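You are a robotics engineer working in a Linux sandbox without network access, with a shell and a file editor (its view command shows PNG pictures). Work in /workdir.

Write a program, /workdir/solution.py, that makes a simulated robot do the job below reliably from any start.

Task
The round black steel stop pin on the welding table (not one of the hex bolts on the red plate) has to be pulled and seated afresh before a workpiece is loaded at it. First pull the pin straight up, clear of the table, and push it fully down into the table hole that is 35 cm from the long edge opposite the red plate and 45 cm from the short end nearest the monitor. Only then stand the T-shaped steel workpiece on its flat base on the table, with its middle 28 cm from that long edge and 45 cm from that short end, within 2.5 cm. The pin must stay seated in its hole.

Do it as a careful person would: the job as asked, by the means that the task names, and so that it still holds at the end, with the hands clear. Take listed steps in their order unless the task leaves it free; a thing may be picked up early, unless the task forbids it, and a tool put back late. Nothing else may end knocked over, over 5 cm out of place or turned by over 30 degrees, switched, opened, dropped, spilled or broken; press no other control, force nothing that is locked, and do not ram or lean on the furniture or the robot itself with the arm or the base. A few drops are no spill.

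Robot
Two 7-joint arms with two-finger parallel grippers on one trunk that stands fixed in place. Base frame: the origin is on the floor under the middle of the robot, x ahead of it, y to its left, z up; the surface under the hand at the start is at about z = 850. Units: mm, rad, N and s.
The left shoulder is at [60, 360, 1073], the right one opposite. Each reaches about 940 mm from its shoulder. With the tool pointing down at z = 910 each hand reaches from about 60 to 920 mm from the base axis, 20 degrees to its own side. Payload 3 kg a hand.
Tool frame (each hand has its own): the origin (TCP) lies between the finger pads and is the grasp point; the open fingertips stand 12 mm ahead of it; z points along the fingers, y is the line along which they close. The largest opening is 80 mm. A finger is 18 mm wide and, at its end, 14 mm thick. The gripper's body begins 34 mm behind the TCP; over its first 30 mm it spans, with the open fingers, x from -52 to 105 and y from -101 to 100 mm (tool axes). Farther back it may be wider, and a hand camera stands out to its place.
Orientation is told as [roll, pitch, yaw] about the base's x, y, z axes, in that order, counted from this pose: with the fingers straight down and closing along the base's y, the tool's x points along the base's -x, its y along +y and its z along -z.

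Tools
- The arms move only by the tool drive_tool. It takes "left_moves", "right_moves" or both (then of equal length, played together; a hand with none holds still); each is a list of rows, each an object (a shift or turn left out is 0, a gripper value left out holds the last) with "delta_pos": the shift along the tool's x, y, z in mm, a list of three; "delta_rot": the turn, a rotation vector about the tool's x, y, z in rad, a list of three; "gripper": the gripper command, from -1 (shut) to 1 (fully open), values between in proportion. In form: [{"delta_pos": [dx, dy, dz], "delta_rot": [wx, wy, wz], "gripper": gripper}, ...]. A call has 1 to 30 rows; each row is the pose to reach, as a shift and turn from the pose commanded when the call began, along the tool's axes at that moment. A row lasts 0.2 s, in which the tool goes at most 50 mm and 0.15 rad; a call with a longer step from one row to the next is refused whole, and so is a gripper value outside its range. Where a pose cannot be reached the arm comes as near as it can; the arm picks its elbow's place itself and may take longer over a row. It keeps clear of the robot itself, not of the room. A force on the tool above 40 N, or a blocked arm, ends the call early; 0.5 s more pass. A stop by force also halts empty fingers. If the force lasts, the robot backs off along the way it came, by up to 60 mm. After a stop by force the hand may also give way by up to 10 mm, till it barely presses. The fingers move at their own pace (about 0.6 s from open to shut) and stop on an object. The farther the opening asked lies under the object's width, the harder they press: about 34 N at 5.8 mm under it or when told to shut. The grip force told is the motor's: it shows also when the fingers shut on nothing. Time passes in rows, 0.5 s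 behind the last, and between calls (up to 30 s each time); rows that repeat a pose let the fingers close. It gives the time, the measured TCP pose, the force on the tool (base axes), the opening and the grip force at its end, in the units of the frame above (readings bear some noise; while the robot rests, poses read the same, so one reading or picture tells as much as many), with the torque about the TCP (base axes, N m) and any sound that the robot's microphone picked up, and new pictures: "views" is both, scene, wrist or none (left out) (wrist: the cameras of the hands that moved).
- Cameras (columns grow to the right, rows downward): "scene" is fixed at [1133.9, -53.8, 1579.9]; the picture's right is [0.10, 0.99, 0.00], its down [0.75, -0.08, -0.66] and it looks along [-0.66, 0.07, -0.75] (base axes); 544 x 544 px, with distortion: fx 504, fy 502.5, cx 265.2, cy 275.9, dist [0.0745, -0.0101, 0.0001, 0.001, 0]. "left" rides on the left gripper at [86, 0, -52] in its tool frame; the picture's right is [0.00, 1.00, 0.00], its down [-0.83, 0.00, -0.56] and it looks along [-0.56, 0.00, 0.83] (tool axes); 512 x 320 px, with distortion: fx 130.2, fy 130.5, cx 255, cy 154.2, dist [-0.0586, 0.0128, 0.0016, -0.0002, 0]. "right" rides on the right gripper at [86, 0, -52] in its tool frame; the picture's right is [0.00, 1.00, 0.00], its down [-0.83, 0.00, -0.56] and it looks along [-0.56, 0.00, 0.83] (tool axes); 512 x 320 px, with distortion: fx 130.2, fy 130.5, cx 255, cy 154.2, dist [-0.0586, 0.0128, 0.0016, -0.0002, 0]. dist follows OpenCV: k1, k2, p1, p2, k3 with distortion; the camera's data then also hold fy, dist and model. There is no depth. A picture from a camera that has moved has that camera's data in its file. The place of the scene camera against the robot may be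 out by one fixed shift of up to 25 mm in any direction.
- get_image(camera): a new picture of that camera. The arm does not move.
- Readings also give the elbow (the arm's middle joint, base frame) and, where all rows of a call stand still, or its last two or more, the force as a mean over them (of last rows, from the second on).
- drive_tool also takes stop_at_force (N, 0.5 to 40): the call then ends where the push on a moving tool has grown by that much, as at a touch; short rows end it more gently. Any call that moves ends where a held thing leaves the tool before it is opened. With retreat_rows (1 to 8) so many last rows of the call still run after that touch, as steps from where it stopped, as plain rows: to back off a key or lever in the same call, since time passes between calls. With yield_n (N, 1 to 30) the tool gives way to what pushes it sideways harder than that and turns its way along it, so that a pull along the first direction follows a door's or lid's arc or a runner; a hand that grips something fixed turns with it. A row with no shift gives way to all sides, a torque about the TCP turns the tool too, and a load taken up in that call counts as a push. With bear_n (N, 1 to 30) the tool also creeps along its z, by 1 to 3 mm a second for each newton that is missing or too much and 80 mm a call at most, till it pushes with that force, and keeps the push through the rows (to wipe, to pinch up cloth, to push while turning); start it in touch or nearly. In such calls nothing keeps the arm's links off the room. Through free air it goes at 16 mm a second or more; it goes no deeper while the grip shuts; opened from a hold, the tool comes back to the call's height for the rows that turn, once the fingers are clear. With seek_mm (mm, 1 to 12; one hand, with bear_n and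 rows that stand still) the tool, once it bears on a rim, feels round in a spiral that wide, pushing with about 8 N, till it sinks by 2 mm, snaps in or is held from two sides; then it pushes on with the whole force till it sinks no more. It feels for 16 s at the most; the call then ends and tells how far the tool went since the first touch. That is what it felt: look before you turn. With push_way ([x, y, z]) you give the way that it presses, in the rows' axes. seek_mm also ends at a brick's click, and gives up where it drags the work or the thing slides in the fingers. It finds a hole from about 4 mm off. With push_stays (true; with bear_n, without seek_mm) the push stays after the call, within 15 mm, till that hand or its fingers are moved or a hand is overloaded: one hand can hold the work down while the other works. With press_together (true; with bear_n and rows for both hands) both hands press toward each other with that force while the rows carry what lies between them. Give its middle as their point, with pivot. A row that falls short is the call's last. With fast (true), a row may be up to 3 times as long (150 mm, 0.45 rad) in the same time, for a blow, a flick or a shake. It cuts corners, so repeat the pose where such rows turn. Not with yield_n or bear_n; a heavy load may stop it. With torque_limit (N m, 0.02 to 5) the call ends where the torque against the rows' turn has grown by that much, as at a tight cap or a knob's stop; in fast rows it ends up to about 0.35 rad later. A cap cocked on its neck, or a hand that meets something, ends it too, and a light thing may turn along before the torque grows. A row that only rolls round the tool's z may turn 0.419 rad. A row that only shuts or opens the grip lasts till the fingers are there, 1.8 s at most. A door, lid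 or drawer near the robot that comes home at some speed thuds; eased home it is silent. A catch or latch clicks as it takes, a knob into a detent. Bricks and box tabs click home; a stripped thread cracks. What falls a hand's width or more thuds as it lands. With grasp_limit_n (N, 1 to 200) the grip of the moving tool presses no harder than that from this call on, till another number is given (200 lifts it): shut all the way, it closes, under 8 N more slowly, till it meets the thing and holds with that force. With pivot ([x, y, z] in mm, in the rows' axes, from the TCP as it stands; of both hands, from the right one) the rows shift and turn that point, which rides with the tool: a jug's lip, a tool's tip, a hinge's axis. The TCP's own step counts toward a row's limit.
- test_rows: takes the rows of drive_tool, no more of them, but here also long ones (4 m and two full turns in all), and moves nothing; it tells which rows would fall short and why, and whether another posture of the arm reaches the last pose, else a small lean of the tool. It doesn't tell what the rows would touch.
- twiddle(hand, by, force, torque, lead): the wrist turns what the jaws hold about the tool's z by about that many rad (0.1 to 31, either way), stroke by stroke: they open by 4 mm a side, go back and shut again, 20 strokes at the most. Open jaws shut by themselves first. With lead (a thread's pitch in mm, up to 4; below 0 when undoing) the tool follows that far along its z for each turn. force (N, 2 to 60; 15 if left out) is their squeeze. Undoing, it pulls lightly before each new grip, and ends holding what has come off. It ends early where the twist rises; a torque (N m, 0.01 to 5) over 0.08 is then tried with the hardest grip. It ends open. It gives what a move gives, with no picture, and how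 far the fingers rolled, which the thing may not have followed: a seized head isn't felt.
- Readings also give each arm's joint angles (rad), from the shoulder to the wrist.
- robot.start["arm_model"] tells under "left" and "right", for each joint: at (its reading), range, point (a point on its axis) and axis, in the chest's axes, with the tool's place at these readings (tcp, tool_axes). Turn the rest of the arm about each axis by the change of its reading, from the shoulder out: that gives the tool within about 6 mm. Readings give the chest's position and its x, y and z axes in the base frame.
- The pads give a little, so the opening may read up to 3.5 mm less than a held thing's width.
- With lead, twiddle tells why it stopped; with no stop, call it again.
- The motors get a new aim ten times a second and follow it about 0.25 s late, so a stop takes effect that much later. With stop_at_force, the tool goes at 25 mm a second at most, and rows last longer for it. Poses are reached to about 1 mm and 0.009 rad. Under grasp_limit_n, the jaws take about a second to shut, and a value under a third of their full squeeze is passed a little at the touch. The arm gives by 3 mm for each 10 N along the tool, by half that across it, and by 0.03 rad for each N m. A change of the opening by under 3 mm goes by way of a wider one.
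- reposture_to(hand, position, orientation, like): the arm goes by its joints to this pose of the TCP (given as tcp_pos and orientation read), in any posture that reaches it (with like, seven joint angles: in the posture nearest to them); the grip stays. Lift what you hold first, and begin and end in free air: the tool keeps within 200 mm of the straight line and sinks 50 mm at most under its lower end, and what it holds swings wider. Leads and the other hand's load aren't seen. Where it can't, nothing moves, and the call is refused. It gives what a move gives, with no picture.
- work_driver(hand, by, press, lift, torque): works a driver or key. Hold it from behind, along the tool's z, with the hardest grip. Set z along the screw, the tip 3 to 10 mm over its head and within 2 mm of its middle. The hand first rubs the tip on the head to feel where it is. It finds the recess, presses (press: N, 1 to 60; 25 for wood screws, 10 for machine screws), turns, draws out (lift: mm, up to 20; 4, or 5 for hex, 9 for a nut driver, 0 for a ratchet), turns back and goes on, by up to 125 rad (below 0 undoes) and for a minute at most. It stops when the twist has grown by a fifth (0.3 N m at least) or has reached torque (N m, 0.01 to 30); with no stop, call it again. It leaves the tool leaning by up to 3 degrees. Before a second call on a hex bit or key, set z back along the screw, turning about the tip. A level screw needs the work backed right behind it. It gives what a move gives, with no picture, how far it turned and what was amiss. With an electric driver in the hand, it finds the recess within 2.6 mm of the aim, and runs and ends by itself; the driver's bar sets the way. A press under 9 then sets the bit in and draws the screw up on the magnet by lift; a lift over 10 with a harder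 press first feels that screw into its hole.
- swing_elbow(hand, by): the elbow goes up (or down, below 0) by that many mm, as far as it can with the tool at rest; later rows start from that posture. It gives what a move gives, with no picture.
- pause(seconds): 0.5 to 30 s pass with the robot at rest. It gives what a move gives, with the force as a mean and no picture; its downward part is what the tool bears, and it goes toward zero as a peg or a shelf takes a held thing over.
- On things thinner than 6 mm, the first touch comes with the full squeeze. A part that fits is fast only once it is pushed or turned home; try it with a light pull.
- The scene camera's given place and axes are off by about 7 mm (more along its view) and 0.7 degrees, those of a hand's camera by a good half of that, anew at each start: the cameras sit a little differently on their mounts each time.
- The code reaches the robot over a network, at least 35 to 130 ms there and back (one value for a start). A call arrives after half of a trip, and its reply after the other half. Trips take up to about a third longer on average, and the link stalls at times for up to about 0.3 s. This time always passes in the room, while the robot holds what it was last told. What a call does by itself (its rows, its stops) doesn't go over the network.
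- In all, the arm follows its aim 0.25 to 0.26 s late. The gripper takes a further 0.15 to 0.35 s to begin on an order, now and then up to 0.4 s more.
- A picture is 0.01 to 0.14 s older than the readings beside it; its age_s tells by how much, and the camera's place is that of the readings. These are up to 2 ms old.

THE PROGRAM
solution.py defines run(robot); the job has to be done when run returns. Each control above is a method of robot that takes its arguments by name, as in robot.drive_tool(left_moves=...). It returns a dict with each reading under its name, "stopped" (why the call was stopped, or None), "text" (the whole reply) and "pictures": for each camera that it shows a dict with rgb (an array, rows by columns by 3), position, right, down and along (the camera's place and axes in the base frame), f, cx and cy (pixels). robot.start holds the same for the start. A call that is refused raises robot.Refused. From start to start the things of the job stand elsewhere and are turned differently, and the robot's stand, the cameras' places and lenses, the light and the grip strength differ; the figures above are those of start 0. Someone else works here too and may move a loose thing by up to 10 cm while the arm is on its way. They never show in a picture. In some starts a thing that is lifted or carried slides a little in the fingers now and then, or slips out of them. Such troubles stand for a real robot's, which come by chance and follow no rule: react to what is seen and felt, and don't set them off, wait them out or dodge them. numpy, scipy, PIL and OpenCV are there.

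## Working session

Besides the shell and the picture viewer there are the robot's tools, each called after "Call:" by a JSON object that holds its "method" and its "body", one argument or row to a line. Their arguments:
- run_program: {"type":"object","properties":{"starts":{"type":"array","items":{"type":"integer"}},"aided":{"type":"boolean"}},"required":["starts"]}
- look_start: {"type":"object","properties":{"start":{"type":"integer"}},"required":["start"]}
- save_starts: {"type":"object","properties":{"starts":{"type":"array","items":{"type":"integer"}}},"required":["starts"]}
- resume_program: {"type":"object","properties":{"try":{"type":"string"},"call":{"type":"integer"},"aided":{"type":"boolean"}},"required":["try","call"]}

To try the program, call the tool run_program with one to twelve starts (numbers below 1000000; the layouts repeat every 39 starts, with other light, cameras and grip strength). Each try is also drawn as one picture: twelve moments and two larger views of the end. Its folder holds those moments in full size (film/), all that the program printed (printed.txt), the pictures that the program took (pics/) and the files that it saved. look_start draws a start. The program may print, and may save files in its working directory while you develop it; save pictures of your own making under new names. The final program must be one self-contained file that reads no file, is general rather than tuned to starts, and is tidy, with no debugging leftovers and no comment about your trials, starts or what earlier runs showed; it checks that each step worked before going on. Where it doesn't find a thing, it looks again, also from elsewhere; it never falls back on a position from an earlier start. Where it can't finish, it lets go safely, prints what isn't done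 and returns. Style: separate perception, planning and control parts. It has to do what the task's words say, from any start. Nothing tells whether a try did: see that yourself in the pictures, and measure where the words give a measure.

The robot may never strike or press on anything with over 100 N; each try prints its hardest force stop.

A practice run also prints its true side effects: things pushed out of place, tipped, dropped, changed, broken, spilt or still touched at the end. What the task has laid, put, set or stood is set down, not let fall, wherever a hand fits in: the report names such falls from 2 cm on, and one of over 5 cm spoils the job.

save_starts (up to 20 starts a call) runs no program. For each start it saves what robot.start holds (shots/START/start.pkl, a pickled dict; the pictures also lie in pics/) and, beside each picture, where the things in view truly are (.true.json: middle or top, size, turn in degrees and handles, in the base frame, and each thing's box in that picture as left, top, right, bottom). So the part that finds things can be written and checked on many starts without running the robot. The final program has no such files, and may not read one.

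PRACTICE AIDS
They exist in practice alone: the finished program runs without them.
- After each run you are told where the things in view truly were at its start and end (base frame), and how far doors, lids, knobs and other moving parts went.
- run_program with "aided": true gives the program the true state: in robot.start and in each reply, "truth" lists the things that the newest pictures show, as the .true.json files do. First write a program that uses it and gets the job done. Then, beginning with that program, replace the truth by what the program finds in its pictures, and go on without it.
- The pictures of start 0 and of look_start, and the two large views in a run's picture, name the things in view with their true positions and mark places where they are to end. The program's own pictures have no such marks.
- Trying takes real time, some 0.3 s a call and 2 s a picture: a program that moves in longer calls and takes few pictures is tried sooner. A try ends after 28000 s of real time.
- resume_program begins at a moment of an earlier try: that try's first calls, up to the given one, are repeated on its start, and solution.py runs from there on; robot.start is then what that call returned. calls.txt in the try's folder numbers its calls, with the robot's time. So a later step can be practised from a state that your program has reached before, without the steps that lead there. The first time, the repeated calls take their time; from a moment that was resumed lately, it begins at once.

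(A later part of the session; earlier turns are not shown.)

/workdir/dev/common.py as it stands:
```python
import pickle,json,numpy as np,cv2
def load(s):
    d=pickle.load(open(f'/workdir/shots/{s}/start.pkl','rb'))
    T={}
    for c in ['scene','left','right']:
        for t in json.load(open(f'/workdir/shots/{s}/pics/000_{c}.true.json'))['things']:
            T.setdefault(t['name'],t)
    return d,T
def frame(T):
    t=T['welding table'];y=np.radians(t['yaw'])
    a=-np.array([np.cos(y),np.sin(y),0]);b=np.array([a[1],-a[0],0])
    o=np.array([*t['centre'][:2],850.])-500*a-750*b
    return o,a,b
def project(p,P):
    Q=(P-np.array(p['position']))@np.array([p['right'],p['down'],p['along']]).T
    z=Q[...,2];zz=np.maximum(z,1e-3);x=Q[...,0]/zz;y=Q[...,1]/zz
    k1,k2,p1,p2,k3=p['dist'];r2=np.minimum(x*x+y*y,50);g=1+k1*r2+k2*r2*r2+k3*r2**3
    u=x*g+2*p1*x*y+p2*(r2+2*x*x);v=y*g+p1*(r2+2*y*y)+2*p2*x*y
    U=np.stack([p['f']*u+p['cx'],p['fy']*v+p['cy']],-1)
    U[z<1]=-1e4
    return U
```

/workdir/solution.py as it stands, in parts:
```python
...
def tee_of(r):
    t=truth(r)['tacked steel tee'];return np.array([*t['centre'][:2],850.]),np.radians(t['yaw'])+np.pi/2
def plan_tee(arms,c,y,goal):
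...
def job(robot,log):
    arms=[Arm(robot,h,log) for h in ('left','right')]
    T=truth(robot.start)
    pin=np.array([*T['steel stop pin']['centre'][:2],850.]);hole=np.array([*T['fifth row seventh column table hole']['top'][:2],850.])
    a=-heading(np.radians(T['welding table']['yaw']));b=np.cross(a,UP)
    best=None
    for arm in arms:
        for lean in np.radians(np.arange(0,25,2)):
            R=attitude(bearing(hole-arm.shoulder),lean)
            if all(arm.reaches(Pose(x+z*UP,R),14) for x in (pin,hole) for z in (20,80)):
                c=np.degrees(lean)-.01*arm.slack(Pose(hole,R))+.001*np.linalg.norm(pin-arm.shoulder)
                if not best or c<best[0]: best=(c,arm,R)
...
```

```bash
mkdir -p /workdir/src && cd /workdir/src && cat > a_geometry.py <<'E'
"""Re-seat the stop pin of the welding table, then stand the T-shaped workpiece at it.

Units are mm, rad and N; places are in the robot's base frame unless said otherwise.
"""
from collections import namedtuple
from itertools import product

import cv2
import numpy as np
from scipy import ndimage, optimize
from scipy.spatial.transform import Rotation

# The job, as (distance from the long edge opposite the red plate, from the monitor's end).
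PIN_GOAL = (350, 450)
TEE_GOAL = (280, 450)
TEE_TOLERANCE = 25

# The shapes of the things.
TABLE_HEIGHT = 850
TABLE_SIZE = (1000, 1500)
HOLE_PITCH, HOLE_RADIUS = 100, 8
HEAD_RADIUS, HEAD_HEIGHT, SHANK_LENGTH = 12.5, 36, 26
TEE_LENGTH, TEE_WIDTH, TEE_HEIGHT, TEE_PLATE = 165, 40, 50, 6
FINGERTIP = 12


class Unfinished(Exception):
    """A step that could not be done."""


# ======================================================================== geometry

UP = np.array([0.0, 0.0, 1.0])
TOOL_DOWN = np.diag([-1.0, 1.0, -1.0])

Pose = namedtuple("Pose", "p R")
Tee = namedtuple("Tee", "centre yaw")  # the middle of its underside, and its web's bearing


def rot(vector):
    return Rotation.from_rotvec(vector).as_matrix()


def rotvec(matrix):
    return Rotation.from_matrix(matrix).as_rotvec()


def wrap(angle, period=2 * np.pi):
    return (angle + period / 2) % period - period / 2


def unit(vector):
    return vector / np.linalg.norm(vector)


def heading(angle):
    return np.array([np.cos(angle), np.sin(angle), 0.0])


def bearing(vector):
    return np.arctan2(vector[1], vector[0])


def gap(a, b):
    """Distance in the ground plan."""
    return np.linalg.norm((a - b)[..., :2], axis=-1)


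def attitude(yaw, lean=0.0):
    """Tool axes with the camera looking toward `yaw` and the fingers leaning that way."""
    return rot(UP * yaw) @ rot([0, -lean, 0]) @ TOOL_DOWN


def raised(pose, height):
    return Pose(pose.p + height * UP, pose.R)


def backed(pose, distance):
    return Pose(pose.p - distance * pose.R[:, 2], pose.R)


class Table:
    """The table top: u counts from the edge opposite the red plate, v from the monitor's end."""

    def __init__(self, corner, u_axis, v_axis):
        self.corner, self.u_axis, self.v_axis = corner, u_axis, v_axis
        self.z = corner[2]

    def point(self, u, v):
        return self.corner + np.multiply.outer(u, self.u_axis) + np.multiply.outer(v, self.v_axis)

    def coords(self, point):
        return (point - self.corner) @ np.array([self.u_axis, self.v_axis]).T

    def holes(self):
        u, v = np.meshgrid(*(np.arange(HOLE_PITCH / 2, size, HOLE_PITCH) for size in TABLE_SIZE))
        return self.point(u.ravel(), v.ravel())


def hand_boxes(opening):
    """Boxes (low and high corner, tool frame) that hold the gripper and its camera."""
    half = opening / 2
    boxes = [((-33, -101, -110), (33, 101, -34)), ((-52, -46, -110), (105, 46, -34))]
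    for z0, z1, thickness in ((-9, FINGERTIP, 15), (-34, -9, 28)):
        boxes += [((-10, half, z0), (10, half + thickness, z1)),
                  ((-10, -half - thickness, z0), (10, -half, z1))]
    return np.array(boxes, float)


def box_corners(boxes):
    picks = np.array(list(product((0, 1), repeat=3)))
    return boxes[:, picks, np.arange(3)]


def tee_axes(tee):
    return np.array([heading(tee.yaw), heading(tee.yaw + np.pi / 2), UP])

E
cat > c_planning.py <<'E'

# ======================================================================== planning

HOOK_TILT = np.radians(15)
CARRY_HEIGHT = 18

PinPlan = namedtuple("PinPlan", "arm R height opening side lift")
TeePlan = namedtuple("TeePlan", "arm grasp lifted opening roll offset firm")


class Reach:
    """Where an arm can put its tool."""

    HAND, WRIST_OFFSET, SPAN = 207, 88, 719.4

    def __init__(self, start, side):
        model = start["arm_model"][side]
        self.shoulder = np.array(start["chest position"]) + model["point"][1]
        self.mid_yaw = np.sign(model["axis"][6][2]) * np.mean(model["range"][6])
        self.free_yaw = np.ptp(model["range"][6]) / 2 - 0.4

    def azimuth(self, point):
        return bearing(point - self.shoulder)

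    def split(self, pose):
        """The pose's yaw (on the branch that the wrist can turn to) and its tilt vector."""
        fingers = pose.R[:, 2]
        axis = np.cross(-UP, fingers)
        sine = np.linalg.norm(axis)
        tilt = axis * np.arctan2(sine, -fingers[2]) / max(sine, 1e-9)
        middle = self.azimuth(pose.p) + self.mid_yaw
        return middle + wrap(bearing(-(rot(-tilt) @ pose.R)[:, 0]) - middle), tilt

    def slack(self, point, fingers):
        """How much farther the arm could stretch; takes arrays of poses too."""
        wrist = point - self.HAND * fingers - self.shoulder
        along = np.sum(wrist * fingers, axis=-1)
        across = np.sqrt(np.maximum(np.sum(wrist * wrist, axis=-1) - along ** 2, 0))
        return self.SPAN - np.hypot(across - self.WRIST_OFFSET, along)

    def reaches(self, pose, margin=6):
        turn = self.split(pose)[0] - self.azimuth(pose.p) - self.mid_yaw
        return self.slack(pose.p, pose.R[:, 2]) >= margin and abs(turn) < self.free_yaw

    def between(self, start, end, step):
        """Poses from `start` (left out) to `end`, at most `step` apart."""
        (yaw0, tilt0), (yaw1, tilt1) = self.split(start), self.split(end)
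        turn = abs(yaw1 - yaw0) + np.linalg.norm(tilt1 - tilt0)
        count = np.ceil(max(1, np.linalg.norm(end.p - start.p) / step,
                            turn / min(0.14, 0.03 + step / 220)))
        return [Pose(start.p + k * (end.p - start.p),
                     rot(tilt0 + k * (tilt1 - tilt0)) @ attitude(yaw0 + k * (yaw1 - yaw0)))
                for k in np.arange(1, count + 1) / count]

    def viewpoint(self, target, height, turn=0.0):
        """A pose from which the hand's camera sees `target` clear of the fingers."""
        azimuth = self.azimuth(target)
        yaw = azimuth + turn
        for lean, retreat in product((0, 0.25), range(0, 160, 10)):
            pose = Pose(target + height * UP - 0.1 * height * heading(yaw) - retreat * heading(azimuth),
                        attitude(yaw, lean))
            if self.reaches(pose, 20):
                return pose
        return Pose(self.shoulder * [1, 1, 0] + 720 * heading(azimuth) + (target[2] + 260) * UP,
                    attitude(azimuth, 0.25))


def tee_points(tee):
    """Points along the edges of the workpiece."""
    half, plate = TEE_LENGTH / 2, TEE_PLATE / 2
    section = [(y, TEE_PLATE) for y in (-TEE_WIDTH / 2, -10, 10, TEE_WIDTH / 2)]
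    section += list(product((-plate, plate), np.linspace(12, TEE_HEIGHT, 7)))
    local = [(x, y, z) for x in np.linspace(-half, half, 15) for y, z in section]
    return tee.centre + np.array(local) @ tee_axes(tee)


def pin_points(foot):
    """Points on the head of a seated pin."""
    return np.array([foot + HEAD_RADIUS * heading(angle) + height * UP
                     for angle in np.arange(16) * np.pi / 8 for height in (12, 24, HEAD_HEIGHT)])


def clearance(pose, opening, points):
    """The least distance between the hand and any of the points."""
    local = ((points - pose.p) @ pose.R)[:, None]
    boxes = hand_boxes(opening)
    outside = np.maximum(np.maximum(boxes[:, 0] - local, local - boxes[:, 1]), 0)
    return np.sqrt((outside ** 2).sum(-1).min())


def lowest(pose, opening):
    """The height of the hand's lowest corner."""
    return pose.p[2] + (box_corners(hand_boxes(opening)) @ pose.R[2]).min()


def footprint_gap(tee, point):
    """The distance in the ground plan from the workpiece's base to a point."""
    local = np.abs((point - tee.centre) @ tee_axes(tee)[:2].T)
    return np.linalg.norm(np.maximum(local - [TEE_LENGTH / 2, TEE_WIDTH / 2], 0), axis=-1)


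def pin_pose(R, tip_offset, tip, tilt=0.0):
    """The tool's pose that puts the held pin's tip at `tip`, tilted toward a finger."""
    turn = rot(np.cross(UP, R[:, 1]) * tilt)
    return Pose(tip - turn @ tip_offset, turn @ R)


def plan_pin(arms, source, hole, tee):
    """How to hold the pin so that both holes are in reach and the hand misses the workpiece."""
    if min(footprint_gap(tee, source), footprint_gap(tee, hole)) < HEAD_RADIUS + 3:
        return None
    obstacle = tee_points(tee)
    crossed = footprint_gap(tee, np.linspace(source, hole, 40)).min() < HEAD_RADIUS + 3
    lift = SHANK_LENGTH + CARRY_HEIGHT + (TEE_HEIGHT if crossed else 0)
    options = sorted(product(arms, range(-180, 181, 15), range(0, 22, 3), (20, 25), (1, -1)),
                     key=lambda option: option[2] + abs(option[1]) / 30)
    best, least = None, np.inf
    for arm, turn, lean, height, side in options:
        cost = lean + abs(turn) / 30 + (height - 20) / 2 + gap(source, arm.shoulder) / 200
        if cost >= least:
            continue
        R = attitude(arm.azimuth(hole) + np.radians(turn), np.radians(lean if abs(turn) <= 90 else -lean))
        ends = [Pose(foot + height * UP, R) for foot in (source, hole)]
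        hooked = pin_pose(R, -(height + SHANK_LENGTH) * UP, hole - 2 * UP, side * HOOK_TILT)
        if not all(arm.reaches(pose, 10) for pose in (*ends, hooked, *(raised(end, 80) for end in ends))):
            continue
        room = min(clearance(pose, 44, obstacle) for pose in (*ends, hooked))
        cost += 2 * max(0, 15 - room)
        if room >= 4 and cost < least:
            best, least = PinPlan(arm, R, height, 44, side, lift), cost
    return best


def plan_tee(arms, tee, pin, goal):
    """A grasp on the web, as upright and as central as the reach and the pin allow."""
    web, obstacle, own = heading(tee.yaw), pin_points(pin), tee_points(tee)
    grid = np.array(list(product(np.radians(np.arange(0, 43, 3)), np.radians(np.arange(-24, 25, 8)),
                                 range(-70, 71, 10), (32, 36, 40), (0, 10, 20))))
    roll, pitch, offset, height, short = grid.T
    depth = FINGERTIP + (TEE_HEIGHT - height) * np.cos(roll) - (short + TEE_PLATE / 2) * np.sin(roll)
    awkward = (np.degrees(roll) + np.degrees(abs(pitch)) / 2 + abs(offset) * 0.3 + offset ** 2 / 100
               + short / 2 + (30 - depth) * 0.7)
    best, least = None, np.inf
    for arm in arms:
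        outward = np.cross(UP, web)
        outward *= np.sign(outward @ (tee.centre - arm.shoulder))
        roll_axis = np.cross(outward, UP)
        tilts = rot(np.outer(roll, roll_axis)) @ rot(np.outer(pitch, outward))
        points = tee.centre + np.outer(offset, web) + np.outer(height, UP) - np.outer(short, outward)
        slack = arm.slack(points, -tilts[:, :, 2])
        costs = awkward - np.minimum(slack, 60) / 30
        usable = np.flatnonzero((slack >= 5) & (depth >= 12))
        for i in usable[np.argsort(costs[usable])]:
            if costs[i] >= least:
                break
            for yaw, opening in product((tee.yaw, tee.yaw + np.pi), (44, 28, 60)):
                grasp = Pose(points[i], tilts[i] @ attitude(yaw))
                if lowest(grasp, opening) < tee.centre[2] + 2:
                    continue
                room = min(clearance(grasp, opening, own), clearance(grasp, opening, obstacle))
                cost = costs[i] + abs(wrap(yaw - arm.azimuth(grasp.p))) + 1.5 * max(0, 12 - room)
                if room < 4 or cost >= least:
                    continue
                lifted = Pose(grasp.p + (CARRY_HEIGHT + 12 * np.sin(roll[i])) * UP
                              - 20 * np.sin(roll[i]) * outward, grasp.R)
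                if not all(arm.reaches(pose, 3) for pose in (grasp, lifted, backed(grasp, 60))):
                    continue
                firm = abs(offset[i]) <= 30 and depth[i] >= 17
                best, least = TeePlan(arm, grasp, lifted, opening, roll[i] * roll_axis, offset[i], firm), cost
    return best


def carry_pose(plan, tee, place):
    """The tool's pose that holds the workpiece over `place`, as level as the reach allows."""
    turn = rot(UP * wrap(place.yaw - tee.yaw, np.pi))
    point = place.centre + turn @ (plan.offset * heading(tee.yaw))
    point[2] = plan.lifted.p[2]
    for undone in np.linspace(1, 0, 7):
        pose = Pose(point, turn @ rot(-undone * plan.roll) @ plan.grasp.R)
        if plan.arm.reaches(pose):
            return pose, undone == 1
    return None, False


def plan_carry(plan, tee, place, pin, table):
    """Tool poses that take the workpiece to `place`, low over the table and round the pin."""
    end, level = carry_pose(plan, tee, place)
    if not level:
        return None
    (u0, v0), (u1, _), (pin_u, pin_v) = (table.coords(point) for point in (tee.centre, place.centre, pin))
    routes = [[]]
    for side, room in product(sorted((1, -1), key=lambda side: -side * (v0 - pin_v)), (135, 115)):
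        v = pin_v + side * max(side * (v0 - pin_v), room)
        routes += [[(u, v), (u1, v)] for u in (u0, min(u0, pin_u + 70))]
    needed = min(HEAD_RADIUS + 15, footprint_gap(tee, pin) - 2)
    for route in routes:
        stops = [tee] + [Tee(table.point(u, v), place.yaw) for u, v in route] + [place]
        swept = [Tee(a.centre + k * (b.centre - a.centre), a.yaw + k * wrap(b.yaw - a.yaw, np.pi))
                 for a, b in zip(stops, stops[1:]) for k in np.linspace(0, 1, 25)]
        poses = [carry_pose(plan, tee, stop)[0] for stop in stops[1:-1]] + [end]
        if all(poses) and min(footprint_gap(stop, pin) for stop in swept) >= needed:
            return poses
    return None


def staging_places(arms, tee, table, keep_clear):
    """Free places in easy reach where the workpiece can stand for a while, the nearest first."""
    u, v = table.coords(tee.centre)
    shifts = sorted(product(range(-200, 101, 25), range(-200, 201, 25)), key=lambda shift: np.hypot(*shift))
    for du, dv in shifts:
        place = Tee(table.point(u + du, v + dv), bearing(table.v_axis))
        inside = 150 < u + du < 650 and 120 < v + dv < 850
        if inside and footprint_gap(place, keep_clear).min() > 75 and any(
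                arm.reaches(Pose(place.centre + 60 * UP, attitude(arm.azimuth(place.centre))), 25)
                for arm in arms):
            yield place

E
cat > d_control.py <<'E'

# ======================================================================== control

class Arm(Reach):
    """One arm, moved to poses in the base frame."""

    def __init__(self, robot, side):
        super().__init__(robot.start, side)
        self.robot, self.side, self.reply = robot, side, robot.start
        self.aim = self.pose

    def read(self, name):
        return self.reply[f"{self.side}_{name}"]

    @property
    def pose(self):
        turn = Rotation.from_euler("xyz", self.read("orientation")).as_matrix()
        return Pose(np.array(self.read("tcp_pos")), turn @ TOOL_DOWN)

    @property
    def opening(self):
        return self.read("gripper_width")

    @property
    def force(self):
        return np.array(self.reply.get(f"{self.side}_mean force", self.read("wrist_force")))

    def move(self, *targets, step=45, hold=0, opening=None, views=None, **options):
        """Go through the targets and rest for `hold` rows; False if that was cut short."""
        path = [self.aim]
        for target in targets:
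            path += self.between(path[-1], target, step)
        path = path[1:] + path[-1:] * hold
        while path:
            part, path, start = path[:30], path[30:], self.aim
            rows = [{"delta_pos": ((pose.p - start.p) @ start.R).tolist(),
                     "delta_rot": rotvec(start.R.T @ pose.R).tolist()} for pose in part]
            if opening is not None:
                rows[0]["gripper"] = opening / 40 - 1
            if views and not path:
                options["views"] = views
            self.reply = self.robot.drive_tool(**{f"{self.side}_moves": rows}, **options)
            gave_way = "bear_n" in options or "yield_n" in options
            self.aim = self.pose if self.reply["stopped"] or gave_way else part[-1]
            if self.reply["stopped"]:
                return False
        return True

    def travel(self, *targets, **options):
        """A move through free air; an aim that has drifted from the tool's place is set right."""
        arrived = self.move(*targets, **options)
        turn = np.linalg.norm(rotvec(self.aim.R.T @ self.pose.R))
        if np.linalg.norm(self.pose.p - self.aim.p) > 1.2 or turn > 0.012:
            self.aim = self.pose
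        return arrived

    def settle(self, target, **options):
        """Travel to a pose, and correct what is left over."""
        arrived = self.travel(target, **options)
        if arrived and self.aim is not None and np.linalg.norm(self.aim.p - target.p) > 0.5:
            arrived = self.travel(target, step=5)
        return arrived

    def feel(self, target, force, step=1.5, **options):
        """Creep toward a pose; True if something was touched on the way."""
        return not self.move(target, step=step, stop_at_force=force, **options)

    def grip(self, opening):
        self.move(hold=3, opening=opening)

    def rise(self, z):
        """Go straight up to a height, drawing in where the reach ends."""
        if self.pose.p[2] >= z - 2:
            return
        target = raised(self.aim, z - self.aim.p[2])
        while self.slack(target.p, target.R[:, 2]) < 4:
            target = Pose(target.p - 5 * heading(self.azimuth(target.p)), target.R)
        self.travel(target, step=25)

    def holds(self, thickness):
        return abs(self.opening - thickness) < 4


def feel_pin_top(arm, foot, R, force):
    """Press on the pin's head with shut fingers; gives the tool's height at the touch."""
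    over = Pose(foot + (HEAD_HEIGHT + FINGERTIP) * UP, R)
    arm.settle(raised(over, SHANK_LENGTH + 6), opening=0, hold=2, step=25)
    arm.feel(raised(over, 4), force, step=2.5) or arm.feel(raised(over, -8), force, step=0.8)
    height = arm.pose.p[2]
    arm.travel(raised(over, SHANK_LENGTH + 6), step=15)
    return height


class HeldPin:
    """The moves of an arm with the pin in its fingers."""

    def __init__(self, plan, foot):
        self.arm, self.R, self.side = plan.arm, plan.R, plan.side
        self.toward = plan.side * plan.R[:, 1]
        self.sideways = np.cross(UP, plan.R[:, 1])
        offset = foot - SHANK_LENGTH * UP - self.arm.pose.p
        self.offset = offset - (offset @ self.toward) * self.toward  # the fingers centre the pin

    def at(self, tip, tilt=0.0):
        return pin_pose(self.R, self.offset, tip, self.side * tilt)

    @property
    def tip(self):
        pose = self.arm.pose
        return pose.p + pose.R @ self.R.T @ self.offset

    @property
    def held(self):
        return self.arm.holds(2 * HEAD_RADIUS)

    def hook(self, hole):
        """Slide the tilted tip along the table till its low edge drops into the hole."""
        arm, start = self.arm, hole - 4 * self.toward
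        arm.travel(self.at(self.tip + 6 * UP), step=5)
        arm.settle(self.at(start + 6 * UP, HOOK_TILT), step=10)
        arm.move(hold=3)
        self.unloaded = arm.force
        arm.feel(self.at(start - 4 * UP, HOOK_TILT), 3, step=1)
        way = unit(0.8 * self.toward - UP) @ arm.aim.R
        arm.move(hold=15, bear_n=7, yield_n=1, push_way=way.tolist())
        return self.held and self.tip[2] < hole[2] - 0.5

    def straighten(self):
        """Swing the hooked pin upright, keeping it lightly against the hole's far rim."""
        tip = self.tip - UP
        for share in (0.75, 0.5, 0.33, 0.16, 0, 0):
            wanted = 5 * UP - 4 * share * self.toward
            tip = tip + np.clip(0.3 * (self.arm.force - self.unloaded - wanted), -2.5, 2.5)
            self.arm.move(self.at(tip, share * HOOK_TILT), hold=2)

    def enter(self, hole):
        """Bring the tip into the hole's mouth."""
        if not self.arm.feel(self.at(hole - 6 * UP), 3, step=1):
            return self.held
        if self.tip[2] < hole[2] - 2:
            return self.held
        self.offset = self.offset - (self.tip[2] - hole[2]) * UP  # the touch shows the tip's height
        for shift in (0, 3, -3, 6, -6):
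            if not self.held:
                break
            if self.hook(hole + shift * self.sideways):
                self.straighten()
                if self.tip[2] < hole[2] - 3:
                    return self.held
        return False

    def push_home(self, hole):
        for _ in range(3):
            bottom = hole[2] - SHANK_LENGTH
            self.arm.feel(raised(self.arm.aim, bottom - 5 - self.tip[2]), 12, step=1.2, yield_n=2)
            if self.tip[2] < bottom + 1.5:
                return True
        return False


def release(arm, opening, z):
    arm.grip(opening)
    arm.rise(z)

E
cat > e_job_aided.py <<'E'

class Job:
    def __init__(self, robot):
        self.robot=robot
        self.arms=[Arm(robot,s) for s in ('left','right')]
        self.T={}
        self.see(robot.start)
    def see(self,r):
        self.T.update({x['name']:x for x in r.get('truth',[])})
    def look(self,arm,pose=None,views='wrist',**kw):
        if pose: arm.travel(pose,**kw)
        arm.move(hold=1,views=views);self.see(arm.reply)
    def tee(self):
        t=self.T['tacked steel tee'];return Tee(np.array([*t['centre'][:2],850.]),np.radians(t['yaw'])+np.pi/2)
    def use(self,arm):
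        for o in self.arms:
            if o is not arm:
                home=Pose(o.shoulder+[360,np.sign(o.shoulder[1])*60,110],attitude(0))
                if gap(o.pose.p,self.work)<700 and gap(o.pose.p,home.p)>20:
                    o.rise(980);o.travel(home)
    def run(self):
        p=self.robot.start['pictures']['scene'];c=np.array(p['position']);d=np.array(p['along'])
        self.work=c+d*(850-c[2])/d[2]
        arm=min(self.arms,key=lambda a:gap(a.shoulder,self.work));self.use(arm)
        az=arm.azimuth(self.work);P=arm.shoulder+430*heading(az)+200*UP
        self.look(arm,Pose(P,attitude(az,0)),views='both')
        self.look(arm,Pose(P,attitude(az,.95)))
        T=self.T;t=T['welding table'];a=-heading(np.radians(t['yaw']));b=np.cross(a,UP)
        hole=np.array([*T['fifth row seventh column table hole']['top'][:2],850.])
        table=Table(hole-350*a-450*b,a,b)
        arm=min(self.arms,key=lambda a:gap(a.shoulder,table.point(350,350)));self.use(arm)
        self.look(arm,arm.viewpoint(hole,220,-.8))
        self.look(arm,arm.viewpoint(table.point(350,350),180,.8))
        pin=np.array([*T['steel stop pin']['centre'][:2],850.])
        plan=plan_pin(self.arms,pin,hole,self.tee())
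        if plan is None: print('NO PIN PLAN');return
        arm=plan.arm;self.use(arm)
        g=Pose(pin+plan.height*UP,plan.R)
        self.look(arm,Pose(hole+100*UP,plan.R))
        self.look(arm,Pose(pin+100*UP,plan.R))
        top=feel_pin_top(arm,pin,plan.R,4)
        for attempt in range(3):
            arm.settle(raised(g,40),opening=plan.opening,hold=3)
            if arm.feel(g,8,step=4): print('pin approach touched')
            arm.grip(0);self.look(arm)
            held=HeldPin(plan,pin)
            arm.aim=arm.pose if 0 else arm.aim
            arm.move(raised(arm.aim,plan.lift),step=6,stop_at_force=25)
            self.look(arm)
            if held.held: arm.settle(held.at(hole+(plan.lift-SHANK_LENGTH)*UP),step=25);self.look(arm,views='both')
            if held.held and held.enter(hole):
                home=held.push_home(hole);release(arm,plan.opening,930)
                top2=feel_pin_top(arm,hole,plan.R,12)
                print('pin home',home,'top %.1f %.1f'%(top,top2));break
            print('PIN LOST' if not held.held else 'PIN NOT IN');arm.move(hold=10,views='both')
            if held.held: return
            release(arm,plan.opening,1000);self.look(arm,arm.viewpoint((pin+hole)/2,200),views='both')
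            t=self.T['steel stop pin'];print(t['centre'],t['tilt'])
            if t['centre'][2]>857: return
        goal=Tee(table.point(*TEE_GOAL),bearing(b))
        for attempt in range(8):
            arm.rise(980)
            tee=self.tee()
            a2=min(self.arms,key=lambda a:gap(a.shoulder,tee.centre)-(40 if a is arm else 0));self.use(a2);arm=a2
            self.look(arm,arm.viewpoint(tee.centre,170),views='both');tee=self.tee()
            if self.T['tacked steel tee']['tilt']>5: print('TEE TIPPED');return
            if gap(tee.centre,goal.centre)<12: print('done %.1f'%gap(tee.centre,goal.centre));return
            plan=plan_tee(self.arms,tee,hole,goal)
            if plan is None: print('NO TEE PLAN',tee);return
            if plan.arm is not arm: arm=plan.arm;self.use(arm);self.look(arm,arm.viewpoint(tee.centre,170))
            self.look(arm,backed(plan.grasp,60),opening=plan.opening,step=30)
            if gap(self.tee().centre,tee.centre)>3: print('moved');continue
            self.look(arm)
            if gap(self.tee().centre,tee.centre)>3: print('moved');continue
            places=[goal] if plan.firm else staging_places(self.arms,tee,table,hole[None])
            route=next(filter(None,(plan_carry(plan,tee,pl,hole,table) for pl in places)),None)
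            if route is None:
                route=next(filter(None,(plan_carry(plan,tee,pl,hole,table) for pl in staging_places(self.arms,tee,table,hole[None]))),None)
            print('tee',arm.side[0],'roll %.0f off %d open %d z %.0f'%(np.degrees(np.linalg.norm(plan.roll)),plan.offset,plan.opening,plan.grasp.p[2]),'firm',plan.firm,'route',route and len(route))
            if route is None: return
            if arm.feel(plan.grasp,6,step=4): print('tee approach touched');arm.travel(backed(plan.grasp,60));continue
            self.look(arm)
            arm.grip(0)
            arm.move(plan.lifted,step=5);self.look(arm)
            if arm.holds(6): arm.move(*route,step=20);self.look(arm)
            if arm.holds(6): arm.feel(raised(arm.aim,-45),9,step=1.5)
            else: print('TEE LOST')
            release(arm,36,950)
def run(robot): Job(robot).run()
E
cat > z_debug.py <<'E'

# ---- debugging shim
import pickle as _pk, inspect as _ins
_LOG=open('dbg.txt','w')
def say(*a): print(*a,file=_LOG,flush=True)
class _Proxy:
    def __init__(s,robot): s._r=robot;s.start=robot.start;s.Refused=robot.Refused;s.log=[('both','start',robot.start)];s.n=0
    def __getattr__(s,k):
        f=getattr(s._r,k)
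        def call(*a,**kw):
            r=f(*a,**kw);s.n+=1
            tag='/'.join(x.function+':'+str(x.lineno) if i==0 else x.function for i,x in enumerate([x for x in _ins.stack(0)[1:6] if x.function not in('move','<genexpr>','<lambda>')][:3][::-1]))
            h='right' if 'right_moves' in kw or kw.get('hand')=='right' or kw.get('camera')=='right' else 'left'
            tr=' '.join(f"{x['name'][-3:]}{[int(v) for v in x['centre']]},{x['yaw']},{x['tilt']}" for x in r.get('truth',[]) if 'steel' in x['name'])
            if h+'_tcp_pos' in r:
                say(s.n,h[0],tag,r['time_s'],r[h+'_tcp_pos'],r[h+'_orientation'],'F',[round(v,1) for v in r.get(h+'_mean force',r[h+'_wrist_force'])],'w',r[h+'_gripper_width'],r[h+'_finger_force'],'|',tr,'|',(r['stopped'] or '')[:110])
            if r.get('pictures'): s.log.append((h,tag,r))
            return r
        return call
_run=run
def run(robot):
    p=_Proxy(robot)
    try: _run(p)
    finally: _pk.dump(p.log,open('log.pkl','wb'))
E
cat a_geometry.py c_planning.py d_control.py e_job_aided.py z_debug.py > ../solution.py
cat > ../dev/test_plan.py <<'E'
import sys,time;sys.path.insert(0,'/workdir/dev')
from common import load,frame
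for f in('a_geometry','c_planning'): exec(open(f'/workdir/src/{f}.py').read())
for s in range(39):
    d,T=load(s);arms=[Reach(d,h) for h in('left','right')]
    t=T['tacked steel tee'];tee=Tee(np.array([*t['centre'][:2],850.]),np.radians(t['yaw'])+np.pi/2)
    table=Table(*frame(T));pin=np.array([*T['steel stop pin']['centre'][:2],850.]);hole=table.point(350,450)
    t0=time.time();p=plan_pin(arms,pin,hole,tee);t1=time.time()
    goal=Tee(table.point(280,450),bearing(table.v_axis))
    q=plan_tee(arms,tee,hole,goal);t2=time.time()
    a=p and 'pin %d turn %.0f lean %.0f h %d lift %d'%(arms.index(p.arm),np.degrees(p.arm.split(Pose(hole,p.R))[0]-p.arm.azimuth(hole)),np.degrees(np.arccos(-p.R[2,2])),p.height,p.lift)
    r=q and plan_carry(q,tee,goal,hole,table)
    b=q and 'tee %d roll %.0f tilt %.0f off %d op %d z %.0f firm %d route %s'%(arms.index(q.arm),np.degrees(np.linalg.norm(q.roll)),np.degrees(np.arccos(-q.grasp.R[2,2])),q.offset,q.opening,q.grasp.p[2],q.firm,r and len(r))
    print(s,a,'|',b,'| %.1f %.1f'%(t1-t0,t2-t1))
E
python ../dev/test_plan.py
```

```text
0 pin 0 turn 0 lean 0 h 20 lift 44 | tee 1 roll 0 tilt 0 off 0 op 44 z 882 firm 1 route 1 | 0.0 0.6
1 pin 0 turn -0 lean 0 h 20 lift 44 | tee 1 roll 12 tilt 12 off 0 op 60 z 882 firm 1 route 3 | 0.0 1.3
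2 pin 0 turn 0 lean 0 h 20 lift 44 | tee 1 roll 0 tilt 0 off 0 op 44 z 882 firm 1 route 3 | 0.0 0.3
3 pin 0 turn 0 lean 0 h 20 lift 44 | tee 0 roll 36 tilt 37 off 0 op 60 z 890 firm 0 route 3 | 0.0 0.1
4 pin 0 turn -0 lean 0 h 20 lift 44 | tee 1 roll 0 tilt 0 off 0 op 44 z 882 firm 1 route 1 | 0.0 0.3
5 pin 1 turn 0 lean 0 h 20 lift 44 | tee 1 roll 0 tilt 0 off 0 op 44 z 882 firm 1 route 3 | 0.0 0.0
6 pin 0 turn 0 lean 0 h 20 lift 44 | tee 1 roll 0 tilt 0 off 0 op 44 z 882 firm 1 route 1 | 0.0 0.4
7 None | tee 1 roll 0 tilt 0 off 0 op 44 z 882 firm 1 route 3 | 0.0 0.1
8 pin 0 turn 0 lean 0 h 20 lift 44 | tee 1 roll 15 tilt 15 off 0 op 60 z 882 firm 1 route 3 | 0.0 0.1
9 pin 0 turn 0 lean 0 h 20 lift 44 | tee 1 roll 27 tilt 28 off 10 op 60 z 886 firm 1 route 3 | 0.0 0.2
10 pin 0 turn -0 lean 0 h 20 lift 44 | tee 1 roll 21 tilt 21 off 0 op 60 z 882 firm 1 route 3 | 0.0 0.3
11 pin 0 turn -30 lean 0 h 20 lift 44 | tee 1 roll 0 tilt 0 off 0 op 44 z 882 firm 1 route 3 | 0.0 0.1
12 pin 0 turn 30 lean 6 h 20 lift 44 | tee 1 roll 0 tilt 0 off 0 op 44 z 882 firm 1 route 1 | 0.2 0.2
13 pin 0 turn 0 lean 0 h 20 lift 44 | tee 1 roll 33 tilt 33 off 0 op 60 z 890 firm 0 route 3 | 0.0 0.1
14 pin 0 turn 0 lean 0 h 20 lift 44 | tee 0 roll 18 tilt 20 off 0 op 60 z 886 firm 1 route 3 | 0.0 0.2
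15 pin 0 turn 15 lean 3 h 20 lift 44 | tee 0 roll 18 tilt 20 off -10 op 44 z 886 firm 1 route 3 | 0.1 1.3
16 pin 0 turn -0 lean 3 h 20 lift 44 | tee 1 roll 33 tilt 34 off 10 op 60 z 890 firm 0 route 3 | 0.1 0.2
17 pin 0 turn 0 lean 0 h 20 lift 44 | tee 1 roll 0 tilt 0 off 0 op 44 z 882 firm 1 route 1 | 0.0 0.3
18 pin 0 turn -0 lean 9 h 20 lift 44 | tee 1 roll 0 tilt 0 off 0 op 44 z 882 firm 1 route 1 | 0.2 0.3
19 pin 0 turn 30 lean 3 h 25 lift 44 | tee 1 roll 0 tilt 0 off 30 op 44 z 882 firm 1 route 3 | 0.7 2.7
20 pin 0 turn 0 lean 0 h 20 lift 44 | tee 1 roll 0 tilt 0 off 0 op 44 z 882 firm 1 route 3 | 0.0 0.1
21 pin 0 turn 0 lean 0 h 20 lift 44 | tee 1 roll 0 tilt 0 off 0 op 44 z 882 firm 1 route 3 | 0.0 0.2
22 pin 0 turn -15 lean 6 h 25 lift 44 | tee 1 roll 3 tilt 3 off 0 op 44 z 882 firm 1 route 3 | 0.5 0.1
23 pin 0 turn 0 lean 0 h 20 lift 44 | tee 1 roll 0 tilt 0 off 0 op 44 z 882 firm 1 route 1 | 0.0 0.5
24 pin 0 turn 0 lean 0 h 20 lift 44 | tee 1 roll 0 tilt 0 off 0 op 44 z 882 firm 1 route 3 | 0.0 0.1
25 pin 0 turn -15 lean 0 h 20 lift 44 | tee 1 roll 0 tilt 0 off 0 op 44 z 882 firm 1 route 3 | 0.0 0.3
26 pin 0 turn 0 lean 0 h 20 lift 44 | tee 1 roll 0 tilt 0 off 0 op 44 z 882 firm 1 route 1 | 0.0 0.4
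27 pin 0 turn 0 lean 0 h 20 lift 44 | tee 0 roll 15 tilt 15 off 0 op 60 z 882 firm 1 route 3 | 0.0 0.1
28 pin 0 turn -15 lean 0 h 20 lift 44 | tee 1 roll 0 tilt 0 off 0 op 44 z 882 firm 1 route 3 | 0.0 0.2
29 pin 1 turn -0 lean 0 h 20 lift 44 | tee 1 roll 33 tilt 36 off -20 op 60 z 890 firm 0 route 3 | 0.0 0.1
30 pin 0 turn -0 lean 3 h 20 lift 44 | tee 1 roll 6 tilt 6 off 0 op 60 z 882 firm 1 route 3 | 0.0 0.0
31 pin 0 turn -0 lean 0 h 20 lift 44 | tee 1 roll 0 tilt 0 off 0 op 44 z 882 firm 1 route 1 | 0.0 0.2
32 pin 0 turn 0 lean 0 h 20 lift 44 | tee 1 roll 21 tilt 21 off 10 op 60 z 882 firm 1 route 3 | 0.0 0.1
33 pin 0 turn 15 lean 6 h 25 lift 44 | tee 1 roll 18 tilt 18 off 0 op 60 z 882 firm 1 route 3 | 0.3 0.3
34 pin 0 turn 0 lean 0 h 20 lift 44 | tee 1 roll 0 tilt 0 off 0 op 44 z 882 firm 1 route 3 | 0.0 0.4
35 pin 0 turn 0 lean 0 h 20 lift 44 | tee 1 roll 0 tilt 0 off 0 op 44 z 882 firm 1 route 3 | 0.0 0.3
36 pin 0 turn 0 lean 0 h 20 lift 44 | tee 1 roll 0 tilt 0 off 0 op 44 z 882 firm 1 route 3 | 0.0 0.2
37 pin 0 turn -0 lean 0 h 20 lift 44 | tee 1 roll 0 tilt 0 off 0 op 44 z 882 firm 1 route 3 | 0.0 0.1
38 pin 0 turn 0 lean 6 h 25 lift 44 | tee 1 roll 0 tilt 0 off 0 op 44 z 882 firm 1 route 3 | 0.4 0.3
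```

```bash
cd /workdir/src && python - <<'E'
s=open('e_job_aided.py').read()
head,rest=s.split("        goal=Tee(table.point(*TEE_GOAL),bearing(b))\n")
body,tail=rest.split("def run(robot)")
body=body.replace("if gap(tee.centre,goal.centre)<12: print('done %.1f'%gap(tee.centre,goal.centre));return","if (gap(tee.centre,goal.centre)<12) if not aside else (footprint_gap(tee,keep).min()>55): print('done %.1f'%gap(tee.centre,goal.centre));return")
body=body.replace("hole[None]","keep").replace("if plan.firm else","if plan.firm and not aside else")
head=head.replace("        if plan is None: print('NO PIN PLAN');return\n","""        goal=Tee(table.point(*TEE_GOAL),bearing(b))
        if plan is None:
            self.bring(arm,table,pin,goal,np.array([pin,hole]),True);plan=plan_pin(self.arms,pin,hole,self.tee())
""")
s=head+"        self.bring(arm,table,hole,goal,hole[None],False)\n    def bring(self,arm,table,hole,goal,keep,aside):\n"+body+"def run(robot)"+tail
open('e_job_aided.py','w').write(s)
E
cat a_geometry.py c_planning.py d_control.py e_job_aided.py z_debug.py > ../solution.py; python -c "import ast;ast.parse(open('../solution.py').read())"
```

```text
(no output)
```

Call:
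{"method": "run_program", "body": {
  "starts": [7,16],
  "aided": true
}}

```text
start 7: the program ran to its end; ended at 141 s after 77 calls; force stops 0; side effects: none; picture: runs/012_start7/film.png
truly, at the start (base frame, mm): steel stop pin middle [750.0, 250.0, 855.0], turned 180.0 degrees; fifth row seventh column table hole top [750.0, 50.0, 824.0], turned 180.0 degrees; tacked steel tee middle [724.0, -45.0, 875.0], turned 180.0 degrees; welding table middle [900.0, -250.0, 425.0], turned 180.0 degrees
truly, at the end (base frame, mm): steel stop pin middle [750.0, 50.0, 855.0], turned -179.0 degrees; fifth row seventh column table hole top [750.0, 50.0, 824.0], turned 180.0 degrees; tacked steel tee middle [680.0, 50.0, 875.0], turned -180.0 degrees; welding table middle [900.0, -250.0, 425.0], turned 180.0 degrees
moved
done 146.4
pin home True top 898.2 898.2
tee r roll 0 off 0 open 44 z 882 firm True route 1
done 0.0

start 16: the program ran to its end; ended at 135 s after 71 calls; force stops 0; side effects: none; picture: runs/012_start16/film.png
truly, at the start (base frame, mm): steel stop pin middle [800.0, 250.0, 855.0], turned 180.0 degrees; fifth row seventh column table hole top [800.0, 50.0, 824.0], turned 180.0 degrees; tacked steel tee middle [929.0, -88.0, 875.0], turned 180.0 degrees; welding table middle [950.0, -250.0, 425.0], turned 180.0 degrees
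truly, at the end (base frame, mm): steel stop pin middle [800.0, 50.0, 855.0], turned 180.0 degrees; fifth row seventh column table hole top [800.0, 50.0, 824.0], turned 180.0 degrees; tacked steel tee middle [730.0, 50.0, 875.0], turned -180.0 degrees; welding table middle [950.0, -250.0, 425.0], turned 180.0 degrees
pin home True top 898.8 898.7
moved
tee r roll 12 off 0 open 60 z 882 firm True route 3
done 0.0
```

Call:
{"method": "run_program", "body": {
  "starts": [42,44,48,52,58,68,57,61,72,73,60,54],
  "aided": true
}}

```text
start 42: the program ran to its end; ended at 151 s after 84 calls; force stops 0; side effects: none; picture: runs/013_start42/film.png
truly, at the start (base frame, mm): steel stop pin middle [750.0, 300.0, 855.0], turned 180.0 degrees; fifth row seventh column table hole top [750.0, 100.0, 824.0], turned 180.0 degrees; tacked steel tee middle [919.0, 48.0, 875.0], turned 180.0 degrees; welding table middle [900.0, -200.0, 425.0], turned 180.0 degrees
truly, at the end (base frame, mm): steel stop pin middle [750.0, 100.0, 855.0], turned 179.0 degrees; fifth row seventh column table hole top [750.0, 100.0, 824.0], turned 180.0 degrees; tacked steel tee middle [680.0, 99.0, 875.0], turned 180.0 degrees; welding table middle [900.0, -200.0, 425.0], turned 180.0 degrees; pliers handle middle [525.0, -589.0, 856.0], turned to -0.0 degrees (shut 24.0, open 0.0); welding pliers middle [541.0, -616.0, 857.0], turned -173.0 degrees
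truly, parts that move: pliers handle turns from 24 (shut) to 0 (open) degrees: -0 at the start, -0 to -0 on the way, -0 at the end
pin home True top 897.9 898.2
tee l roll 36 off 0 open 60 z 890 firm False route 1
tee r roll 0 off 0 open 44 z 882 firm True route 3
done 1.0

start 44: the program ran to its end; ended at 122 s after 66 calls; force stops 1, the hardest at 40 N; side effects: none; picture: runs/013_start44/film.png
truly, at the start (base frame, mm): steel stop pin middle [200.0, -800.0, 855.0], turned 90.0 degrees; fifth row seventh column table hole top [0.0, -800.0, 824.0], turned 90.0 degrees; tacked steel tee middle [7.0, -1061.0, 875.0], turned 90.0 degrees; welding table middle [-300.0, -950.0, 425.0], turned 90.0 degrees
truly, at the end (base frame, mm): steel stop pin middle [0.0, -800.0, 855.0], turned 90.0 degrees; fifth row seventh column table hole top [0.0, -800.0, 824.0], turned 90.0 degrees; tacked steel tee middle [-1.0, -731.0, 875.0], turned 90.0 degrees; welding table middle [-300.0, -950.0, 425.0], turned 90.0 degrees
pin home True top 898.3 898.3
tee r roll 0 off 0 open 44 z 882 firm True route 3
done 1.4

start 48: the program ran to its end; ended at 114 s after 56 calls; force stops 0; side effects: none; picture: runs/013_start48/film.png
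truly, at the start (base frame, mm): steel stop pin middle [750.0, 300.0, 855.0], turned -180.0 degrees; fifth row seventh column table hole top [750.0, 100.0, 824.0], turned -180.0 degrees; tacked steel tee middle [898.0, -32.0, 875.0], turned -180.0 degrees; welding table middle [900.0, -200.0, 425.0], turned -180.0 degrees
truly, at the end (base frame, mm): steel stop pin middle [750.0, 100.0, 855.0], turned 180.0 degrees; fifth row seventh column table hole top [750.0, 100.0, 824.0], turned -180.0 degrees; tacked steel tee middle [680.0, 101.0, 875.0], turned 180.0 degrees; welding table middle [900.0, -200.0, 425.0], turned -180.0 degrees
pin home True top 898.2 898.1
tee r roll 27 off 10 open 60 z 886 firm True route 3
done 1.0

start 52: the program ran to its end; ended at 154 s after 82 calls; force stops 0; side effects: none; picture: runs/013_start52/film.png
truly, at the start (base frame, mm): steel stop pin middle [750.0, 250.0, 855.0], turned 180.0 degrees; fifth row seventh column table hole top [750.0, 50.0, 824.0], turned 180.0 degrees; tacked steel tee middle [936.0, -131.0, 875.0], turned 180.0 degrees; welding table middle [900.0, -250.0, 425.0], turned 180.0 degrees
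truly, at the end (base frame, mm): steel stop pin middle [750.0, 50.0, 855.0], turned -179.0 degrees; fifth row seventh column table hole top [750.0, 50.0, 824.0], turned 180.0 degrees; tacked steel tee middle [681.0, 51.0, 875.0], turned 180.0 degrees; welding table middle [900.0, -250.0, 425.0], turned 180.0 degrees
pin home True top 898.1 898.2
tee r roll 33 off 0 open 60 z 890 firm False route 1
tee r roll 0 off 0 open 44 z 882 firm True route 3
done 1.4

start 58: the program ran to its end; ended at 118 s after 67 calls; force stops 0; side effects: none; picture: runs/013_start58/film.png
truly, at the start (base frame, mm): steel stop pin middle [750.0, 300.0, 855.0], turned 10.0 degrees; fifth row seventh column table hole top [750.0, 0.0, 824.0], turned -180.0 degrees; tacked steel tee middle [790.0, -8.0, 875.0], turned -180.0 degrees; welding table middle [900.0, -300.0, 425.0], turned -180.0 degrees
truly, at the end (base frame, mm): steel stop pin middle [750.0, 0.0, 855.0], turned 11.0 degrees; fifth row seventh column table hole top [750.0, 0.0, 824.0], turned -180.0 degrees; tacked steel tee middle [680.0, -1.0, 875.0], turned -180.0 degrees; welding table middle [900.0, -300.0, 425.0], turned -180.0 degrees
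pin home False top 898.6 904.4
tee r roll 0 off 0 open 44 z 882 firm True route 3
done 1.0

start 68: the program ran to its end; ended at 144 s after 83 calls; force stops 0; side effects: none; picture: runs/013_start68/film.png
truly, at the start (base frame, mm): steel stop pin middle [566.0, -71.0, 855.0], turned -135.0 degrees; fifth row seventh column table hole top [707.0, -212.0, 824.0], turned -135.0 degrees; tacked steel tee middle [939.0, -83.0, 875.0], turned -135.0 degrees; welding table middle [1025.0, -318.0, 425.0], turned -135.0 degrees
truly, at the end (base frame, mm): steel stop pin middle [707.0, -212.0, 855.0], turned -135.0 degrees; fifth row seventh column table hole top [707.0, -212.0, 824.0], turned -135.0 degrees; tacked steel tee middle [657.0, -260.0, 875.0], turned -135.0 degrees; welding table middle [1025.0, -318.0, 425.0], turned -135.0 degrees
truly, parts that move: teaching monitor turns from -8 (shut) to 3 (open) degrees: 0 at the start, 0 to 0 on the way, 0 at the end
pin home True top 898.5 898.3
tee r roll 33 off -20 open 60 z 890 firm False route 1
tee r roll 0 off 0 open 44 z 882 firm True route 3
done 1.6

start 57: the program ran to its end; ended at 121 s after 67 calls; force stops 0; side effects: none; picture: runs/013_start57/film.png
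truly, at the start (base frame, mm): steel stop pin middle [800.0, 200.0, 855.0], turned 180.0 degrees; fifth row seventh column table hole top [800.0, 0.0, 824.0], turned 180.0 degrees; tacked steel tee middle [713.0, -273.0, 875.0], turned 180.0 degrees; welding table middle [950.0, -300.0, 425.0], turned 180.0 degrees
truly, at the end (base frame, mm): steel stop pin middle [800.0, 0.0, 855.0], turned -180.0 degrees; fifth row seventh column table hole top [800.0, 0.0, 824.0], turned 180.0 degrees; tacked steel tee middle [731.0, -1.0, 875.0], turned 180.0 degrees; welding table middle [950.0, -300.0, 425.0], turned 180.0 degrees
pin home True top 899.6 899.6
tee r roll 0 off 0 open 44 z 882 firm True route 1
done 1.4

start 61: the program ran to its end; ended at 132 s after 69 calls; force stops 0; side effects: none; picture: runs/013_start61/film.png
truly, at the start (base frame, mm): steel stop pin middle [750.0, 300.0, 855.0], turned 180.0 degrees; fifth row seventh column table hole top [750.0, 100.0, 824.0], turned 180.0 degrees; tacked steel tee middle [794.0, -13.0, 875.0], turned 180.0 degrees; welding table middle [900.0, -200.0, 425.0], turned 180.0 degrees
truly, at the end (base frame, mm): steel stop pin middle [750.0, 100.0, 855.0], turned 179.0 degrees; fifth row seventh column table hole top [750.0, 100.0, 824.0], turned 180.0 degrees; tacked steel tee middle [681.0, 101.0, 875.0], turned 180.0 degrees; welding table middle [900.0, -200.0, 425.0], turned 180.0 degrees
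pin home True top 899.2 899.2
tee r roll 3 off 0 open 44 z 882 firm True route 3
done 1.4

start 72: the program ran to its end; ended at 150 s after 85 calls; force stops 1, the hardest at 40 N; side effects: none; picture: runs/013_start72/film.png
truly, at the start (base frame, mm): steel stop pin middle [800.0, 250.0, 855.0], turned 180.0 degrees; fifth row seventh column table hole top [800.0, 50.0, 824.0], turned 180.0 degrees; tacked steel tee middle [850.0, -12.0, 875.0], turned 180.0 degrees; welding table middle [950.0, -250.0, 425.0], turned 180.0 degrees
truly, at the end (base frame, mm): steel stop pin middle [800.0, 50.0, 855.0], turned -179.0 degrees; fifth row seventh column table hole top [800.0, 50.0, 824.0], turned 180.0 degrees; tacked steel tee middle [731.0, 50.0, 875.0], turned 180.0 degrees; welding table middle [950.0, -250.0, 425.0], turned 180.0 degrees; pliers handle middle [575.0, -599.0, 856.0], turned to -0.0 degrees (shut 24.0, open 0.0); welding pliers middle [591.0, -626.0, 857.0], turned -173.0 degrees
truly, parts that move: pliers handle turns from 24 (shut) to 0 (open) degrees: -0 at the start, -0 to -0 on the way, -0 at the end
pin home True top 899.2 899.1
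tee r roll 18 off 0 open 60 z 882 firm True route 3
tee r roll 0 off 0 open 44 z 882 firm True route 1
done 1.0

start 73: the program ran to its end; ended at 131 s after 67 calls; force stops 0; side effects: none; picture: runs/013_start73/film.png
truly, at the start (base frame, mm): steel stop pin middle [750.0, 300.0, 855.0], turned 180.0 degrees; fifth row seventh column table hole top [750.0, 100.0, 824.0], turned 180.0 degrees; tacked steel tee middle [772.0, -206.0, 875.0], turned 180.0 degrees; welding table middle [900.0, -200.0, 425.0], turned 180.0 degrees
truly, at the end (base frame, mm): steel stop pin middle [750.0, 100.0, 855.0], turned 180.0 degrees; fifth row seventh column table hole top [750.0, 100.0, 824.0], turned 180.0 degrees; tacked steel tee middle [681.0, 100.0, 875.0], turned -180.0 degrees; welding table middle [900.0, -200.0, 425.0], turned 180.0 degrees
pin home True top 898.2 898.3
tee r roll 0 off 0 open 44 z 882 firm True route 3
done 1.0

start 60: the program ran to its end; ended at 122 s after 65 calls; force stops 0; side effects: none; picture: runs/013_start60/film.png
truly, at the start (base frame, mm): steel stop pin middle [750.0, 300.0, 855.0], turned 169.0 degrees; fifth row seventh column table hole top [750.0, 0.0, 824.0], turned 180.0 degrees; tacked steel tee middle [808.0, -175.0, 875.0], turned 180.0 degrees; welding table middle [900.0, -300.0, 425.0], turned 180.0 degrees
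truly, at the end (base frame, mm): steel stop pin middle [750.0, 0.0, 855.0], turned 168.0 degrees; fifth row seventh column table hole top [750.0, 0.0, 824.0], turned 180.0 degrees; tacked steel tee middle [681.0, 1.0, 875.0], turned 180.0 degrees; welding table middle [900.0, -300.0, 425.0], turned 180.0 degrees
truly, parts that move: pliers handle turns from 24 (shut) to 0 (open) degrees: -0 at the start, -0 to -0 on the way, -0 at the end
pin home True top 898.3 898.3
tee r roll 0 off 0 open 44 z 882 firm True route 3
done 1.4

start 54: the program ran to its end; ended at 115 s after 65 calls; force stops 0; side effects: none; picture: runs/013_start54/film.png
truly, at the start (base frame, mm): steel stop pin middle [800.0, 250.0, 855.0], turned -180.0 degrees; fifth row seventh column table hole top [800.0, 50.0, 824.0], turned -180.0 degrees; tacked steel tee middle [880.0, 44.0, 875.0], turned 180.0 degrees; welding table middle [950.0, -250.0, 425.0], turned -180.0 degrees
truly, at the end (base frame, mm): steel stop pin middle [800.0, 50.0, 855.0], turned -179.0 degrees; fifth row seventh column table hole top [800.0, 50.0, 824.0], turned -180.0 degrees; tacked steel tee middle [730.0, 49.0, 875.0], turned -180.0 degrees; welding table middle [950.0, -250.0, 425.0], turned -180.0 degrees
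pin home True top 898.8 898.9
tee l roll 18 off -10 open 44 z 886 firm True route 3
done 1.0
```

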